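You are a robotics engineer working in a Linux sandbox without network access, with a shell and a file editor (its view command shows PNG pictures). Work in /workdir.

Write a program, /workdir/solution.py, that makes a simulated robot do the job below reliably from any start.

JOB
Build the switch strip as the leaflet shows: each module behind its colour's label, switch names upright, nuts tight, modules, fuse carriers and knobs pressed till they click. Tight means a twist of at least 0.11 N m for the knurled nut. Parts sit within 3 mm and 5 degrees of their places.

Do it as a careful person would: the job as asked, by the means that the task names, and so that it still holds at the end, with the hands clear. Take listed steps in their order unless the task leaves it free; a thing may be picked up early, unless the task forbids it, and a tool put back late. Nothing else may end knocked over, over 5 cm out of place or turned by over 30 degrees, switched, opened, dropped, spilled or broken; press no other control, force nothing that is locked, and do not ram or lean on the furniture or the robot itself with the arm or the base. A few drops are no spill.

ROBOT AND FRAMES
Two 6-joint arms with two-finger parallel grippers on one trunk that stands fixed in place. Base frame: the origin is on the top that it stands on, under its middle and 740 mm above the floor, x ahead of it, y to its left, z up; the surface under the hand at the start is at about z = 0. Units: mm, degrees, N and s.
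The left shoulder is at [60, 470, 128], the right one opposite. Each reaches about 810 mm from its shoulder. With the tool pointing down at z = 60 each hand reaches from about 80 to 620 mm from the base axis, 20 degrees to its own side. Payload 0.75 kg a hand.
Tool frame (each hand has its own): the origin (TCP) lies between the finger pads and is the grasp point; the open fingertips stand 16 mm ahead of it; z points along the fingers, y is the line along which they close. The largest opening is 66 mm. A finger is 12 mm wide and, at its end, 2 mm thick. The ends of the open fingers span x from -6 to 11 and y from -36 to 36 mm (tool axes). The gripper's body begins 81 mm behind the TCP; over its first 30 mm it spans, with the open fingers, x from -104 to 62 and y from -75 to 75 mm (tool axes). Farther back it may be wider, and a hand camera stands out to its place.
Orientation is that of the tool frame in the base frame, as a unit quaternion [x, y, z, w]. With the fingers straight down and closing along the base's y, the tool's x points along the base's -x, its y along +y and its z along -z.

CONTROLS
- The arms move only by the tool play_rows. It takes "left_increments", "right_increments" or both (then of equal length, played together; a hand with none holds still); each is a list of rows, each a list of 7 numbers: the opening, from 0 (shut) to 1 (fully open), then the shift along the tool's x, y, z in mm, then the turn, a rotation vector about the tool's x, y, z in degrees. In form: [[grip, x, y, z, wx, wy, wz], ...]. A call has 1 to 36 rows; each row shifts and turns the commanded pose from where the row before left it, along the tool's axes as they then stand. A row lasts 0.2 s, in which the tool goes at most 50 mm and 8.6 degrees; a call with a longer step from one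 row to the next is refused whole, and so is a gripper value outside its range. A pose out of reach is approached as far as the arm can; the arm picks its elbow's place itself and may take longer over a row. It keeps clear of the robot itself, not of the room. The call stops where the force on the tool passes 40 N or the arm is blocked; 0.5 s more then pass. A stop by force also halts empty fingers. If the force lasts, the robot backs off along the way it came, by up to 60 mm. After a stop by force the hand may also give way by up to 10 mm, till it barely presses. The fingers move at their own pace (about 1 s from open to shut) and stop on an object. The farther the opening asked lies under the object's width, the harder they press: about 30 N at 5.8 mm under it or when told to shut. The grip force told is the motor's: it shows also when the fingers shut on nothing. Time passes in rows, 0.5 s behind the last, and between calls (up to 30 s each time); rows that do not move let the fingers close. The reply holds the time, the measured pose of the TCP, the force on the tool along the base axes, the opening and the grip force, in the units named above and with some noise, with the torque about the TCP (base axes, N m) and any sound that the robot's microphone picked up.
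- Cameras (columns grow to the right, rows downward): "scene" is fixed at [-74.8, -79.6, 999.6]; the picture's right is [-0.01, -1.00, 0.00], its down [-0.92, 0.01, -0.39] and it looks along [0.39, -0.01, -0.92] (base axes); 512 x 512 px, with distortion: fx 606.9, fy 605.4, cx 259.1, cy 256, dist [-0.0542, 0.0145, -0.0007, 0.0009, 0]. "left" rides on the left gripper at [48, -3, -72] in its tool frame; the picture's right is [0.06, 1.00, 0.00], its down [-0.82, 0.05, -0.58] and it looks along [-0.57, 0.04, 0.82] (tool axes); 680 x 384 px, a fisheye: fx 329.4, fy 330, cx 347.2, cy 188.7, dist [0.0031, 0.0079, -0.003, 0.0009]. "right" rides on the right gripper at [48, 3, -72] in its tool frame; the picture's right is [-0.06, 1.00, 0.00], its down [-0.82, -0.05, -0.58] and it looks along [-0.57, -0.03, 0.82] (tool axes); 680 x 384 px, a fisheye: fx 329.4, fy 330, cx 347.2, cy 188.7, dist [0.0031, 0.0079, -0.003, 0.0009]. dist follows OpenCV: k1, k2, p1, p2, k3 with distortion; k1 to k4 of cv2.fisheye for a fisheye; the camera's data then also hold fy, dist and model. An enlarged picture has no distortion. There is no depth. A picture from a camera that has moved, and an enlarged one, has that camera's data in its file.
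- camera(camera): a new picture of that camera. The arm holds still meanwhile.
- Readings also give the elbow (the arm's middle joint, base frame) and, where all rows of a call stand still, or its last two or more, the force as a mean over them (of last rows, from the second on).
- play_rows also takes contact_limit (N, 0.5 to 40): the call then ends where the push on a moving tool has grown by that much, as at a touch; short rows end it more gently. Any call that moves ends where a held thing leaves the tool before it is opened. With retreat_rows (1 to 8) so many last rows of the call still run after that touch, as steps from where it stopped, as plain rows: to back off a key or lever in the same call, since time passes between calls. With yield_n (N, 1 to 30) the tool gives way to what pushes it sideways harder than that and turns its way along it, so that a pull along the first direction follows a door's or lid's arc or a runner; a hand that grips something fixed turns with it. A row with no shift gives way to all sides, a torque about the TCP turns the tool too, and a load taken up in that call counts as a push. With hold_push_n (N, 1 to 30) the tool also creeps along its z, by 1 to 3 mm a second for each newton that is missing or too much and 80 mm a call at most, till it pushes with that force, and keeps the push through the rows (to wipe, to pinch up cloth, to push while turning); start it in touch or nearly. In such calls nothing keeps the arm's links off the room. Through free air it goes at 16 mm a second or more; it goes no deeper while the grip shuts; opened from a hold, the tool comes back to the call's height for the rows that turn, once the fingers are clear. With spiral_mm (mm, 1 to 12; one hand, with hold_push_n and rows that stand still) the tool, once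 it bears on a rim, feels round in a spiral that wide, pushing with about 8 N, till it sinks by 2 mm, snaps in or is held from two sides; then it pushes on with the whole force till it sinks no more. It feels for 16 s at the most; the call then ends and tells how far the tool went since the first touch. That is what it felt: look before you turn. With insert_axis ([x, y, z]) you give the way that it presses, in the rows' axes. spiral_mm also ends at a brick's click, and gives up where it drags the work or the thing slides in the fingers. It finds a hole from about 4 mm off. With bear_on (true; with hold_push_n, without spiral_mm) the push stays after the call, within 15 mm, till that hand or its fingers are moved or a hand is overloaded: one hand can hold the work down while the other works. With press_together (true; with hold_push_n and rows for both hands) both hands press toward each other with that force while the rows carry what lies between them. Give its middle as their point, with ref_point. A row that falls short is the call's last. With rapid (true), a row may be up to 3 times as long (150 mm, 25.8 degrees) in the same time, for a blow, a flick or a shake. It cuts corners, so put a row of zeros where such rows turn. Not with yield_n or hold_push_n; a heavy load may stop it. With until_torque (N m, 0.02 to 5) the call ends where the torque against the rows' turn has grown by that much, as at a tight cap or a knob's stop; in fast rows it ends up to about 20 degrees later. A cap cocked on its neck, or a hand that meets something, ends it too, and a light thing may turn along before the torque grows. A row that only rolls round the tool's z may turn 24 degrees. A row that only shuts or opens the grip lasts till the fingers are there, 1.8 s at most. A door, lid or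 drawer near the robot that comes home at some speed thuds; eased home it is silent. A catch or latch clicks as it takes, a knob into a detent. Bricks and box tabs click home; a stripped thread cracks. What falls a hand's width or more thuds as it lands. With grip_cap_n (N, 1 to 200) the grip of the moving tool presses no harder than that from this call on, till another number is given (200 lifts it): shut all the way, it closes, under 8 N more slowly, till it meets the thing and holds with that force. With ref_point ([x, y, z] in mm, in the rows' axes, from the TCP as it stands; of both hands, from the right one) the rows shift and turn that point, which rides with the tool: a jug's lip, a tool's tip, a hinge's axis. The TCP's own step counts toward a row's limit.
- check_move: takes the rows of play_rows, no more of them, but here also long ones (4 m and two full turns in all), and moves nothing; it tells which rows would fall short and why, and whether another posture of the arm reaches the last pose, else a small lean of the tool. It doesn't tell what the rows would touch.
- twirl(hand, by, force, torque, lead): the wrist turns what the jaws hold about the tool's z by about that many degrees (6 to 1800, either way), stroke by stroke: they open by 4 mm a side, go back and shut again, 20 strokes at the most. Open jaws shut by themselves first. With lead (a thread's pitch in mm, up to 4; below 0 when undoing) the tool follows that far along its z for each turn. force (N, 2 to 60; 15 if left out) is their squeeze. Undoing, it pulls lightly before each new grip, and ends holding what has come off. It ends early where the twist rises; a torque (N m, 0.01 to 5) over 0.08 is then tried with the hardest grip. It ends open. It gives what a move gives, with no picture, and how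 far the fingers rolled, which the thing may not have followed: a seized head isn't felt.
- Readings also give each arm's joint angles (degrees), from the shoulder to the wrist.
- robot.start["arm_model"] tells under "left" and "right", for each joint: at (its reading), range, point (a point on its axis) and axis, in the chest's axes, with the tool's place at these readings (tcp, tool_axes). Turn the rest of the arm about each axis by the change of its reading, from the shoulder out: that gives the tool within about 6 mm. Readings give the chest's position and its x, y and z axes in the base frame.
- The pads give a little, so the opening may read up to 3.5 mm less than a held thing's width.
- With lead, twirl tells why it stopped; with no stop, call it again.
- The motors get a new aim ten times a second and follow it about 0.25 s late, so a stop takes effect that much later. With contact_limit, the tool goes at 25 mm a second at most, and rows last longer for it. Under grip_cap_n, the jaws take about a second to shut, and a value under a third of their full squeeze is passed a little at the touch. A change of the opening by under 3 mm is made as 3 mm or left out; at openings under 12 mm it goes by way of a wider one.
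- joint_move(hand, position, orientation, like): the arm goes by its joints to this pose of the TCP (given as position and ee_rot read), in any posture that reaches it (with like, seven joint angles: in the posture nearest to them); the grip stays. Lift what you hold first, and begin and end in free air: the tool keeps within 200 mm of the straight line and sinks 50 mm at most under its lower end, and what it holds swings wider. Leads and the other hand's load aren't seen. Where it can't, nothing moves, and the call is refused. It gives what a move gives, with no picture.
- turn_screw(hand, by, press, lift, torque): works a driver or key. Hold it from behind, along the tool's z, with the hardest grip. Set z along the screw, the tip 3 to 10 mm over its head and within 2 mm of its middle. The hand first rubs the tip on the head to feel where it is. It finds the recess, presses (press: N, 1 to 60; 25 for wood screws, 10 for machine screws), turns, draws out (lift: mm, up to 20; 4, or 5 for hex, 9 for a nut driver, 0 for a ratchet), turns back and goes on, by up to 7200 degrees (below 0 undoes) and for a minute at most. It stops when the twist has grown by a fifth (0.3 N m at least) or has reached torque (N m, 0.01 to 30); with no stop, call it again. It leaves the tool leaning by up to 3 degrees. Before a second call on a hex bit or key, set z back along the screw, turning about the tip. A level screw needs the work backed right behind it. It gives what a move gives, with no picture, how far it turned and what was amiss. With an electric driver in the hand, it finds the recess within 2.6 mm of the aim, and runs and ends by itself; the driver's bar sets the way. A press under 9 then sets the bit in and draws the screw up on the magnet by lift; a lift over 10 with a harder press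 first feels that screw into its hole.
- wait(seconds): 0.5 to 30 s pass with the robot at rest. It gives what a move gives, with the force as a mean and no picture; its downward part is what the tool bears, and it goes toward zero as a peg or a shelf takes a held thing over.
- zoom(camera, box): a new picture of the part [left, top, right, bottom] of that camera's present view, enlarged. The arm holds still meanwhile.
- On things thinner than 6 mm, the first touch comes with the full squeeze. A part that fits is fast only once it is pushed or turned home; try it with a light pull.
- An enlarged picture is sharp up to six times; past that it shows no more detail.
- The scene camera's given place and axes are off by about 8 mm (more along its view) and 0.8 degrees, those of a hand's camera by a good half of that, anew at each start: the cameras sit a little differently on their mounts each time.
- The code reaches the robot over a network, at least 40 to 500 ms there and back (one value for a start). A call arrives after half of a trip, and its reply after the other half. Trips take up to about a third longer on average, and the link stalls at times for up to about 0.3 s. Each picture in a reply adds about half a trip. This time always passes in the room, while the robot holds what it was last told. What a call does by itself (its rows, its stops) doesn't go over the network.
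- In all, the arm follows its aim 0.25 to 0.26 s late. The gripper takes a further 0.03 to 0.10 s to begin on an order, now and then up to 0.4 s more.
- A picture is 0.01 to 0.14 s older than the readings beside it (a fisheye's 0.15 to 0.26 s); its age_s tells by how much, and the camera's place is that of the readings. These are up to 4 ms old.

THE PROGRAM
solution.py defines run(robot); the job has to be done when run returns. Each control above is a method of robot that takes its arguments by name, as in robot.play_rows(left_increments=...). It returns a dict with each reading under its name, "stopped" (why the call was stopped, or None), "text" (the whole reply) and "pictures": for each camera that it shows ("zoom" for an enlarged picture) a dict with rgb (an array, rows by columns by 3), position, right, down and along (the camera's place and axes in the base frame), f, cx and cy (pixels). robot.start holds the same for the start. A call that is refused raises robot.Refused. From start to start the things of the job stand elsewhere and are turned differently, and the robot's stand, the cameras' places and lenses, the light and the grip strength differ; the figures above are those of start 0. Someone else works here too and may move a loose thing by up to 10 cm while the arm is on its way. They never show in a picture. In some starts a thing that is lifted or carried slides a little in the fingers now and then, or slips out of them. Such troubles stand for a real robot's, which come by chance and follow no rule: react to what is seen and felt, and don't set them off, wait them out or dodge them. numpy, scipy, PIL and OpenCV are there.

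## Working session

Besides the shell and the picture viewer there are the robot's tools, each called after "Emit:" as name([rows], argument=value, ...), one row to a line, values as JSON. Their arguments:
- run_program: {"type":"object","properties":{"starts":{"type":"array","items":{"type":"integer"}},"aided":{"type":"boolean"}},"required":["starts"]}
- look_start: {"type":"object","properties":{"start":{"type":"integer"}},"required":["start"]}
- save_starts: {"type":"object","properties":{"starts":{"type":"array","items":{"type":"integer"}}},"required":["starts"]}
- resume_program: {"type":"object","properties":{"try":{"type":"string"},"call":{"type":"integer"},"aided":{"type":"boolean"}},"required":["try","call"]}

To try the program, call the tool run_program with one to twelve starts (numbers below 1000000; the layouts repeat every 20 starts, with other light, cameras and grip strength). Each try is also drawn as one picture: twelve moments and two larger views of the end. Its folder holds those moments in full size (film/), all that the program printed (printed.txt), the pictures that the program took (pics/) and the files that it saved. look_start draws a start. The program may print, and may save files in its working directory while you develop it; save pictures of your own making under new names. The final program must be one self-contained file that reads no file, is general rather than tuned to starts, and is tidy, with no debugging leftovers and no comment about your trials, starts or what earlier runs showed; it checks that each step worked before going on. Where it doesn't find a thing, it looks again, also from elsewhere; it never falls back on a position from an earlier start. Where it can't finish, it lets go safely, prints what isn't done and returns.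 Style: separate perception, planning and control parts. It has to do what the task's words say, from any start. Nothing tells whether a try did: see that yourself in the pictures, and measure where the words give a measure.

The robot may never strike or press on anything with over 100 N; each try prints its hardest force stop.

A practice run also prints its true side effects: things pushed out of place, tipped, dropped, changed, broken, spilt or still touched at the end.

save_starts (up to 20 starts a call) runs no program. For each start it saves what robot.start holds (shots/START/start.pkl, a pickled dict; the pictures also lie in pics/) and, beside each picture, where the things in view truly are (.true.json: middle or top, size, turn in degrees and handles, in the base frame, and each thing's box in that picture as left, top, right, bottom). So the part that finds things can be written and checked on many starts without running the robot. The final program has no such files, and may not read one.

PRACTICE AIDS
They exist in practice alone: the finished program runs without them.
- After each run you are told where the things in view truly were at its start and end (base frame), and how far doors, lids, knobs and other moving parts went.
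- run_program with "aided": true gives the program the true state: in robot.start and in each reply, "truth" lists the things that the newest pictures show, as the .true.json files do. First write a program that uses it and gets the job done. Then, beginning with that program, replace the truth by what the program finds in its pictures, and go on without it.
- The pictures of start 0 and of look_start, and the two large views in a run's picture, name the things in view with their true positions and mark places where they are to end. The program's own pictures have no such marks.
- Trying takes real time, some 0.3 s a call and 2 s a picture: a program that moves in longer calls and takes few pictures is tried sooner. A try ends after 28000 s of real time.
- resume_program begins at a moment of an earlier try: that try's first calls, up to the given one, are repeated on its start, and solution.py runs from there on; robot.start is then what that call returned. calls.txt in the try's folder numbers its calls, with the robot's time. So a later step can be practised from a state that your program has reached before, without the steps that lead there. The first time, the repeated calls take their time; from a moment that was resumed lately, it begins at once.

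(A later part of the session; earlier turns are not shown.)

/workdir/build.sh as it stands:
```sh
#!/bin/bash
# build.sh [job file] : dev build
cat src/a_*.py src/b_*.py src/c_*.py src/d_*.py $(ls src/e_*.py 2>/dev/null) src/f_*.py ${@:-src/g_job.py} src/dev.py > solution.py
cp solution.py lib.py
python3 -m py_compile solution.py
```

```bash
cd /workdir && cat src/e_plan.py
```

```text
# ======================================================================================================
# Planning
# ======================================================================================================

FULL_OPENING = 66.0
PLAY = 9.0          # how much wider than a part the fingers open to pass it
SHOVE_OPENING = 4.0
STAGING_COST = 3.0
SWERVE = np.array([15, 8, 12, 20, 12, 40]) * DEG


def hand_body():
    """Points on the gripper's body, its two cameras and the wrist, in the tool frame."""
    rail, camera = block(70, 154, -125, -81, x=-5), block(38, 50, -120, -66, x=47)
    back_camera = np.r_[block(0.1, 46, -125, -94, x=-104), block(0.1, 46, -150, -81, x=-40)]
    return np.vstack([skin(part, 15) for part in (rail, camera, back_camera, rings((45, -230), (45, -125), sides=8))])


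HAND_BODY = hand_body()
FINGER = np.vstack([skin(piece.corners, spacing) for piece, spacing in zip(finger(1, 0), (4, 12))])


def finger_points(opening):
    spread = FINGER + Y * opening / 2
    return np.vstack([spread, spread * (1, -1, 1)])


class Terrain:
    """The height of all that a hand must keep clear of, mapped with a tight, a roomy and a wide margin."""

    CORNER, SIZE = np.array([-250, -850]), (1150, 1700)

    def __init__(self, world, without=None):
        if world.leaflet is None:
            bodies = [block(2000, 2000, 0, 70), *self.tent(pose(about(Z, -90), (420, 0, 0)), 800)]
            bodies += [solid.corners for solid in World.ROBOT]
        else:
            bodies = self.tent(world.leaflet, 216) + [solid.corners for solid in world.fixtures()]
            readings = [thing.readings[0] for thing in world.things if thing is not without]
            bodies += [apply(one.pose, solid.corners) for one in readings for solid in one.kind.shape.solids]
        bodies.sort(key=lambda corners: corners[:, 2].max())
        self.tight, self.roomy, self.wide = (self._draw(bodies, margin) for margin in (1, 8, 22))
        # Someone may have moved a part to anywhere, so a long way passes over the whole table as over a part.
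        self.cruise = np.maximum(self.roomy, 40)

    @staticmethod
    def tent(place, half_width):
        """The standing leaflet as a stack of slabs."""
        return [apply(place, block(2 * half_width, 242 - 0.86 * z, z, z + 10, y=115 + 0.057 * z))
                for z in range(0, 270, 10)]

    def _draw(self, bodies, margin):
        heights = np.zeros(self.SIZE, np.float32)
        for corners in bodies:
            outline = cv2.convexHull((corners[:, 1::-1] - self.CORNER[::-1]).round().astype(np.int32))
            cv2.fillConvexPoly(heights, outline, float(corners[:, 2].max()))
            cv2.polylines(heights, [outline], True, float(corners[:, 2].max()), 2 * margin)
        return heights

    def under(self, heights, points):
        cells = np.clip((points[..., :2] - self.CORNER + 0.5).astype(int), 0, np.array(self.SIZE) - 1)
        return heights[cells[..., 0], cells[..., 1]]

    def clearance(self, heights, frames, points):
        """For each of a stack of frames, the least height above the map of points that ride with it."""
        least = [np.zeros(0)]
        for first in range(0, len(frames), 500):
            placed = apply(frames[first:first + 500].astype(np.float32), points.astype(np.float32))
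            least.append((placed[..., 2] - self.under(heights, placed)).min(1))
        return np.concatenate(least)

    def perches(self, kind, centre, reach):
        """For each attitude of a part, its poses when it is let down onto what stands round a point."""
        steps = np.arange(-reach, reach + 1, 2.5)
        spots = centre + np.array(list(itertools.product(steps, steps, (0,))))
        spots = np.vstack([centre, spots[self.under(self.wide, spots) > 0]])
        core = kind.skin[::2] - 3 * np.sign(kind.skin[::2].round() - Z * kind.size[2] / 2)
        rolls = [about(Y, roll) for roll in np.arange(0, 181, 22.5)]
        if not kind.is_round:
            rolls += [about(X, roll) for roll in np.arange(22.5, 180, 22.5)]
            rolls += [about(Y, 90) @ about(Z, roll) for roll in (22.5, 45, 67.5, 112.5, 135, 157.5)]
        for roll, yaw in itertools.product(rolls, range(0, 360, 12)):
            poses = pose(about(Z, yaw) @ roll, spots) @ shift(z=-kind.size[2] / 2)
            poses[:, 2, 3] -= self.clearance(self.tight, poses, core) - 3
            yield np.vstack([shift(z=-sunk) @ poses for sunk in (0, 5, 10, 15, 20)])

    def headroom(self, tools, load=None, cruising=False):
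        """Clearance of a travelling hand, whatever its opening, with its load."""
        points = [HAND_BODY, finger_points(FULL_OPENING)[::3], finger_points(20)[::3]] + ([load.points] if load else [])
        return self.clearance(self.cruise if cruising else self.roomy, tools, np.vstack(points))


@dataclass(eq=False)
class Grasp:
    tool: np.ndarray    # the tool's pose in the part's frame
    width: float
    fits: bool          # whether the part can go into its seat when it is held like this

    def holds(self, opening):
        return -4.5 < opening - self.width < 2.5


@dataclass(eq=False)
class Load:
    """A part in a hand."""
    kind: Kind
    grasp: Grasp
    held: np.ndarray    # the part's pose in the tool frame
    reading: Reading    # how it was found on the table

    @property
    def points(self):
        return apply(self.held, self.kind.skin)


@dataclass(eq=False)
class Move:
    """Take a part from its source with an arm and a grasp, and bring it to a target: its seat, or the table."""
    arm: "Arm"
    grasp: Grasp
    source: np.ndarray
    target: np.ndarray
    is_final: bool
    cost: float


def grasps_of(kind):
    """Pinches across the part's length or width, at every pitch about the closing line."""
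    grasps = []
    for yaw, pitch in itertools.product((0, 90, 180, 270), np.arange(-180, 180, 7.5)):
        lengthwise, height = yaw % 180 == 0, kind.collar if pitch == 0 else kind.waist
        width = kind.size[1] if lengthwise else kind.size[0]
        if kind is FASCIA and not lengthwise:
            # Through two windows, round the bars on either side of the middle one.
            width, height = 37.4, 8
            if abs(pitch) > 25:
                continue
        # A nut is held on the wrist's axis, to be turned about it.
        pinch = shift(z=PINCH[2, 3]) if kind is NUT and pitch == 0 else PINCH
        tool = pose(about(Z, yaw) @ about(Y, pitch) @ DOWN, Z * height) @ inverse(pinch)
        grasps.append(Grasp(tool, width, pitch == 0 and (lengthwise or kind.is_round)))
    return grasps


def odd_grasps_of(kind):
    """Pinches for a part that no plain one reaches: somewhat aslant, or across its height."""
    grasps = grasps_of(kind)[::2]
    if kind is not FASCIA:
        # A dimmer is taken beside its shaft, and a lamp's dome may slide off the fingertip.
        height, asides = (kind.size[2], (-13, 13)) if kind is DIMMER else (min(kind.shape.high[2], 39), (0,))
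        for side, pitch, aside in itertools.product((-90, 90), range(0, 360, 15), asides):
            tool = pose(about(Z, pitch) @ about(X, side), (0, aside, height / 2)) @ inverse(PINCH)
            if aside * tool[1, 2] < 4:
                grasps.append(Grasp(tool, height, False))
    return [Grasp(grasp.tool @ PINCH @ pose(about(X, slant)) @ inverse(PINCH), grasp.width, False)
            for grasp in grasps for slant in (0, -8, 8)]


def alike(kind, place, named=False):
    """The poses that cannot be told from a part's pose; a name on it, if that counts, leaves just one."""
    yaws = np.arange(0, 360, 15) if kind.is_round else (0,) if named else (0, 180)
    return place @ pose(about(Z, yaws))


def strain(motors):
    """How close postures come to a joint's end, a stretched elbow or a straight wrist; inf if too close."""
    low, high = np.array([-160, -75, 27, -165, 20, -165]), np.array([160, 66, 165, 165, 113, 165])
    room = np.minimum(motors / DEG - low, high - motors / DEG)
    cost = (np.maximum(1 - room / (20, 10, 35, 20, 15, 20), 0) ** 2) @ (1.5, 1.5, 8, 1.5, 1.5, 1.5)
    return np.where((room > 0).all(-1), cost, np.inf)


def hold_costs(arm, terrain, grasps, places):
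    """How awkward it is for an arm to hold a part, for each grasp (rows) at each place (columns)."""
    costs = np.full((len(grasps), len(places)), np.inf)
    holds = np.array([grasp.tool for grasp in grasps])
    pointing, closing = (holds[:, :3, axis] @ places[:, 2, :3].T for axis in (2, 1))
    rows, columns = np.nonzero((pointing < -0.48) & (np.abs(closing) < 0.35))
    if len(rows) == 0:
        return costs
    tools = places[columns] @ holds[rows]
    cost = strain(arm.model.motors(tools)) + 1.5 * (1 + tools[:, 2, 2]) + 12 * tools[:, 2, 1] ** 2
    cost += 0.5 * strain(arm.model.motors(shift(z=45) @ tools))
    alive = np.isfinite(cost)
    room = terrain.clearance(terrain.roomy, tools[alive], HAND_BODY)
    cost[alive] += np.where(room > 7, np.maximum(1 - room / 25, 0), np.inf)
    alive = np.isfinite(cost)
    above, fingers = shift(z=70) @ tools[alive], finger_points(FULL_OPENING)[::5]
    cost[alive] += np.where(terrain.clearance(terrain.roomy, above, fingers) > 10, 0, np.inf)
    # A hold that only just fits is lost as soon as the part lies a little differently.
    cost[alive] += 1.5 * (terrain.clearance(terrain.wide, above, np.vstack([HAND_BODY[::2], fingers])) < 0)
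    widths = np.array([grasp.width for grasp in grasps])[rows]
    for width in set(widths):
        chosen = np.isfinite(cost) & (widths == width)
        points = finger_points(width + PLAY)
        cost[chosen] += np.where(terrain.clearance(terrain.tight, tools[chosen], points) > 0.4, 0, np.inf)
        cost[chosen] += terrain.clearance(terrain.roomy, tools[chosen], points) < 0.4
    costs[rows, columns] = cost
    return costs


def staging_places(terrain, kind, source):
    """Free places on the table where a part can be put down: upright or as it lies, and also on any side
    if it is upside down or askew."""
    lying = kind.fallen(source)[:3, :3]
    rests, spacing = [np.eye(3)] + [lying] * (not upright(lying)), 45
    if kind is not FASCIA and (lying[2, 2] < -0.9 or lying[2] @ source[2, :3] < 0.98):
        rests, spacing = rests + [about(axis, 90) for axis in (X, -X, Y, -Y)], 80
    near = source[:2, 3] + np.array(list(itertools.product(range(-50, 51, spacing // 2 + 3), repeat=2)))
    spots = np.vstack([near, list(itertools.product(range(90, 500, spacing), range(-450, 451, spacing)))])
    spots = pose(position=np.c_[spots, np.zeros(len(spots))])
    yaws = heading(source) + np.array([-10, -5, 0, 5, 10]) if kind is FASCIA else np.arange(0, 360, 30)
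    rests = pose(about(Z, yaws))[:, None] @ np.array([kind.resting(rest) for rest in rests])
    places = (spots[:, None] @ rests.reshape(-1, 4, 4)).reshape(-1, 4, 4)
    shadow = (kind.skin - kind.size * Z / 2) * (1 + 10 / kind.size.max()) + kind.size * Z / 2
    return places[~terrain.under(terrain.roomy, apply(places, shadow)).any(1)]


def distrust(arm, grasps, shunned):
    """A further cost for each grasp that moves which have just failed have used."""
    return [2.0 * sum(move.arm is arm and np.allclose(move.grasp.tool, grasp.tool, atol=0.2) for move in shunned)
            for grasp in grasps]


def plan_move(arms, terrain, kind, source, seat, shunned=()):
    """The first move on the cheapest way to a seat, or None. Moves by way of the table stand the part up, turn it
    or pass it on."""
    grasps = grasps_of(kind)
    sources = alike(kind, source, named=True)[:6]
    goals = alike(kind, seat, named=kind in (SWITCH, CARRIER))

    def table(holds, places):
        """Costs of the chosen holds (arms by grasps) at places."""
        costs = np.full(holds.shape + (len(places),), np.inf)
        for arm, chosen, rows in zip(arms, holds, costs):
            if chosen.any():
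                rows[chosen] = hold_costs(arm, terrain, list(itertools.compress(grasps, chosen)), places)
        return costs

    def cheapest(ends, targets, is_final):
        totals = first + ends.min(2)
        side, index = np.unravel_index(totals.argmin(), totals.shape)
        return Move(arms[side], grasps[index], sources[taking[side, index].argmin()],
                    targets[ends[side, index].argmin()], is_final, totals.min())

    every = np.ones((len(arms), len(grasps)), bool)
    taking = table(every, sources)
    first = taking.min(2) + [distrust(arm, grasps, shunned) for arm in arms]
    ends = table(every & [grasp.fits for grasp in grasps], goals)
    if np.isinf(ends).all():
        raise Interrupted("something is in the way at its seat")
    if np.isinf(first).all():
        return None
    best = cheapest(ends, goals, True)
    places = staging_places(terrain, kind, source)
    detour = STAGING_COST + 0.002 * norm(places[:, :3, 3] - source[:3, 3])
    for depth in (1, 2, 3):
        if best.cost < STAGING_COST * depth + 1.5 or len(places) == 0:
            break
        onward = ends.min(2)
        resting = (table(np.isfinite(onward), places) + onward[..., None]).min((0, 1)) + detour
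        useful = places[np.isfinite(resting)]
        if len(useful) == 0:
            break
        ends = table(np.isfinite(first), useful) + resting[np.isfinite(resting)]
        best = min(best, cheapest(ends, useful, False), key=lambda move: move.cost)
        if best.cost > STAGING_COST * (depth + 1) + 1.5:
            ends = table(every, useful) + resting[np.isfinite(resting)]
    return best if np.isfinite(best.cost) else None


def plan_rescue(arms, terrain, kind, source, shunned):
    """A move that takes a part out of a tight or distant spot by an odd grasp, or None."""
    grasps, places, moves = odd_grasps_of(kind), staging_places(terrain, kind, source), []
    onward = np.min([hold_costs(arm, terrain, grasps_of(kind)[::6], places) for arm in arms], axis=(0, 1))
    # A slanting pinch may squeeze the part out, so a straight one is preferred.
    slants = np.array([np.abs(grasp.tool[:3, 1]).max() < 0.999 for grasp in grasps])
    for arm in arms:
        taking = hold_costs(arm, terrain, grasps, source[None])[:, 0] + distrust(arm, grasps, shunned) + 4 * slants
        for index in taking.argsort()[:6]:
            costs = taking[index] + hold_costs(arm, terrain, [grasps[index]], places)[0] + onward
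            costs += 0.004 * norm(places[:, :3, 3] - source[:3, 3])
            moves.append(Move(arm, grasps[index], source, places[costs.argmin()], False, costs.min()))
    return min((move for move in moves if np.isfinite(move.cost)), key=lambda move: move.cost, default=None)


def plan_shove(arms, terrain, reading):
    """An arm and its tool's poses at both ends of a level push that brings a thing into the open, or None."""
    points, fingers = apply(reading.pose, reading.kind.skin), finger_points(SHOVE_OPENING + 4)
    grasps, pushes, efforts = grasps_of(reading.kind), [], []
    for angle, length in itertools.product(range(0, 360, 15), (25, 40, 60, 85)):
        way, across = about(Z, angle).T[:2]
        slide = pose(position=np.linspace(0, length, 16)[:, None] * way)
        if (terrain.clearance(terrain.tight, slide[3:], points).min() < -2
                or terrain.under(terrain.roomy, apply(slide[-1], points)).any()):
            continue
        # The thing may stop short, slide on or turn a little; it should be easy to take in each case.
        landings = [reading.kind.fallen(shift(*reading.middle + way * (length + miss)) @ pose(about(Z, twist))
                                        @ shift(*-reading.middle) @ reading.pose)
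                    for miss, twist in itertools.product((-8, 6), (-15, 0, 15))]
        costs = np.min([hold_costs(arm, terrain, grasps, np.array(landings)) for arm in arms], axis=(0, 1))
        if np.isinf(costs).mean() > 0.5:
            continue
        onward = np.minimum(costs, 20).mean()
        for aside, lean, yaw in itertools.product((0, -4, 4, -8, 8), (0, -19, 19), (0, 180)):
            ahead = points[np.abs((points - reading.middle) @ across - aside) < 14]
            tip = reading.middle * (1, 1, 0) + way * (((ahead - reading.middle) @ way).min() - 9) + across * aside
            rotation = about(Z, angle) @ about(X, lean) @ about(Y, -10) @ about(Z, yaw) @ DOWN
            tools = slide @ pose(rotation, tip) @ inverse(PINCH)
            height = 4 + max(-terrain.clearance(terrain.tight, tools, fingers).min(), points[:, 2].min())
            if height < ahead[:, 2].max() - 4:
                pushes.append(shift(z=height) @ tools[[0, -1]])
                efforts.append(onward + 0.03 * length + 0.15 * abs(aside) + 0.1 * height)
    if not pushes:
        return None
    bare, ends = Grasp(np.eye(4), SHOVE_OPENING - PLAY, False), np.reshape(pushes, (-1, 4, 4))
    costs = np.array([hold_costs(arm, terrain, [bare], ends).reshape(-1, 2).sum(1) + efforts for arm in arms])
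    side, index = np.unravel_index(costs.argmin(), costs.shape)
    return (arms[side], *pushes[index]) if np.isfinite(costs.min()) else None


def plan_put_back(arm, terrain):
    """A free place on the table for the part in a hand, to lie as it lay before."""
    load = arm.load
    places = staging_places(terrain, load.kind, load.reading.pose)
    costs = hold_costs(arm, terrain, [load.grasp], places)[0] + 0.004 * norm(places[:, :3, 3] - load.reading.middle)
    return places[costs.argmin()] if np.isfinite(costs).any() else load.reading.pose


def plan_strokes(arms, terrain, place):
    """The arm that turns a nut best, the tool's pose where a stroke begins, and the last joint's angle at its end."""
    tool = place @ next(grasp.tool for grasp in grasps_of(NUT) if grasp.fits)
    arm = min(arms, key=lambda one: np.nan_to_num(strain(one.model.motors(tool) * (1, 1, 1, 1, 1, 0))))
    postures = np.tile(arm.model.motors(tool), (31, 1))
    postures[:, 5] = np.linspace(-150, 150, 31) * DEG
    free = terrain.clearance(terrain.roomy, arm.model.tool(postures), HAND_BODY) > 10
    stroke = max(np.split(postures, np.flatnonzero(~free)), key=len)[1:]
    return arm, arm.model.tool(stroke[0]), stroke[-1, 5]


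def plan_look(arm, terrain, aim, distance, yaw=None, lean=(18, 0), yaw_scale=30):
    """Cost and posture for looking at a point from a distance, along a line that the fingers leave free.

    The tool is turned about as far as yaw and lean (about its y and x) say; a lean of 18 looks straight down.
    """
    yaws = np.arange(-180, 180, 15) if yaw is None else yaw + np.arange(-60, 61, 15)
    options = np.array(list(itertools.product(yaws, range(-30, 31, 10), range(-30, 31, 10), (0, -25, 35))), float)
    rotations = (about(Z, options[:, 0]) @ DOWN @ about(Y, lean[0] + options[:, 1]) @ about(X, lean[1] + options[:, 2]))
    mount = arm.model.mount
    rays = rotations @ mount[:3, :3] @ (0, -0.31, 0.95)
    tools = pose(rotations, aim - rays * (distance + options[:, 3:]) - rotations @ mount[:3, 3])
    postures = arm.model.motors(tools)
    options[:, 0] = 0 if yaw is None else options[:, 0] - yaw
    costs = strain(postures) + norm(options / (yaw_scale, 8, 8, 40)) + 0.15 * np.abs(postures - arm.motors).sum(1)
    costs[np.isnan(costs) | (rays[:, 2] > -0.7)] = np.inf
    alive = np.isfinite(costs)
    costs[alive] += np.where(terrain.headroom(tools[alive]) > 22, 0, np.inf)
    return costs.min(), postures[costs.argmin()]


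def plan_rise(arm, terrain, tool, room=18):
    """The pose straight above a tool pose from which the hand is free to travel."""
    tools = pose(position=np.arange(15, 130, 5)[:, None] * Z) @ tool
    tools = tools[arm.model.motors(tools)[:, 2] > 24 * DEG]
    return tools[np.minimum(terrain.headroom(tools, arm.load), room).argmax()] if len(tools) else tool


def plan_sidestep(arm, terrain, tool):
    """The nearest pose at the height of a tool pose that is clear of anything tall beside it."""
    tools = pose(position=rings(*((radius, 0) for radius in (0, 12, 24, 40)), sides=8)) @ tool
    free = (terrain.headroom(tools, arm.load) > 5) & (arm.model.motors(tools)[:, 2] > 20 * DEG)
    return tools[free.argmax()]


def plan_route(arm, terrain, goal):
    """Postures to pass on the way to a goal, or None. The arm is raised as far as it has to be,
    and tucked in or swerved aside if that is not enough."""
    def room(*postures, cruising=False):
        path = np.vstack([np.linspace(a, b, int(np.abs(b - a).max() / (1.5 * DEG)) + 2)
                          for a, b in zip(postures, postures[1:])])
        return terrain.headroom(arm.model.tool(path), arm.load, cruising).min()

    def raised(end):
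        """Postures above one end of the way, as far up as the hand gets freely, with their effort."""
        least, found = min(room(end, end) - 3, 8), []
        for lift in (0, 5, 7.5, 10, 17, 28):
            swung = end - np.eye(6)[1] * lift * DEG
            straight = arm.model.motors(shift(z=7 * lift) @ arm.model.tool(end))
            if swung[1] > -95 * DEG and room(end, swung) >= least:
                found.append((lift, swung))
            elif np.isfinite(strain(straight)) and (lift <= 10 or room(end, straight) >= least):
                found.append((lift, straight))
        return found

    start = arm.motors
    enough = min(room(start, start) - 2, room(goal, goal) - 2, 15)
    if np.abs(goal - start).max() < 12 * DEG and room(start, goal) > enough:
        return [goal]
    tucked = [np.r_[posture[0], np.array([-15, 95, 0, 90, 0]) * DEG] for posture in (start, goal)]
    highs = list(itertools.product(raised(start), raised(goal)))
    options = [(first + last + extra, [high, *middle, higher]) for (first, high), (last, higher) in highs
               for extra, middle in ((0, []), (30, tucked[:1]), (30, tucked[1:]), (50, tucked))]
    chance = np.random.default_rng(0)
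    for (first, high), (last, higher) in highs * (150 // len(highs)):
        via = high + (higher - high) * chance.choice((0, 0.5, 1)) + chance.normal(size=6) * SWERVE
        if min(first, last) > 0 and np.isfinite(strain(via)):
            options.append((200, [high, via, higher]))
    best = (-np.inf, None)
    for effort, postures in sorted(options, key=lambda option: option[0]):
        if best[0] > (28 if effort < 200 else 12):
            break
        best = max(best, (room(*postures, cruising=True), postures), key=lambda option: option[0])
    return best[1] + [goal] if best[0] > 5 else None
```

```bash
cd /workdir && ./build.sh && grep -h "left the tool" runs/0[345]*/text.txt | grep '!!!!' | cut -c1-90 | awk '{$1="";print}' | sort | uniq -c | sort -rn | head -50
```

```text
      2  !!!! brass knob at +130 mm stopped in row 6 (right hand): the held thing left the too
      1  !!!! yellow switch at -56 mm stopped in row 3 (left hand): the held thing left the to
      1  !!!! white pilot lamp at +0 mm stopped in row 16 (right hand): the held thing left th
      1  !!!! teal dimmer at +130 mm stopped in row 8 (right hand): the held thing left the to
      1  !!!! teal dimmer at +130 mm stopped in row 3 (right hand): the held thing left the to
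      1  !!!! teal dimmer at +130 mm stopped in row 21 (right hand): the held thing left the t
      1  !!!! teal dimmer at +130 mm stopped in row 16 (right hand): the held thing left the t
      1  !!!! red switch at -84 mm stopped in row 15 (right hand): the held thing left the too
      1  !!!! orange fuse holder at -28 mm stopped in row 10 (right hand): the held thing left
      1  !!!! green switch at +84 mm stopped in row 3 (right hand): the held thing left the to
      1  !!!! brown fuse holder at +28 mm stopped in row 6 (right hand): the held thing left t
      1  !!!! brown fuse holder at +28 mm stopped in row 5 (right hand): the held thing left t
      1  !!!! brown fuse holder at +28 mm stopped in row 24 (right hand): the held thing left
      1  !!!! brown fuse holder at +28 mm stopped in row 14 (right hand): the held thing left
      1  !!!! brown fuse holder at +28 mm stopped in row 1 (right hand): the held thing left t
      1  !!!! brass knob at -130 mm stopped in row 3 (right hand): the held thing left the too
      1  !!!! brass fascia at +0 mm stopped in row 7 (right hand): the held thing left the too
      1  !!!! brass fascia at +0 mm stopped in row 6 (left hand): the held thing left the tool
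      1  !!!! brass fascia at +0 mm stopped in row 11 (right hand): the held thing left the to
      1  !!!! blue switch at +56 mm stopped in row 5 (right hand): the held thing left the too
      1  !!!! black dimmer at -130 mm stopped in row 11 (right hand): the held thing left the
```

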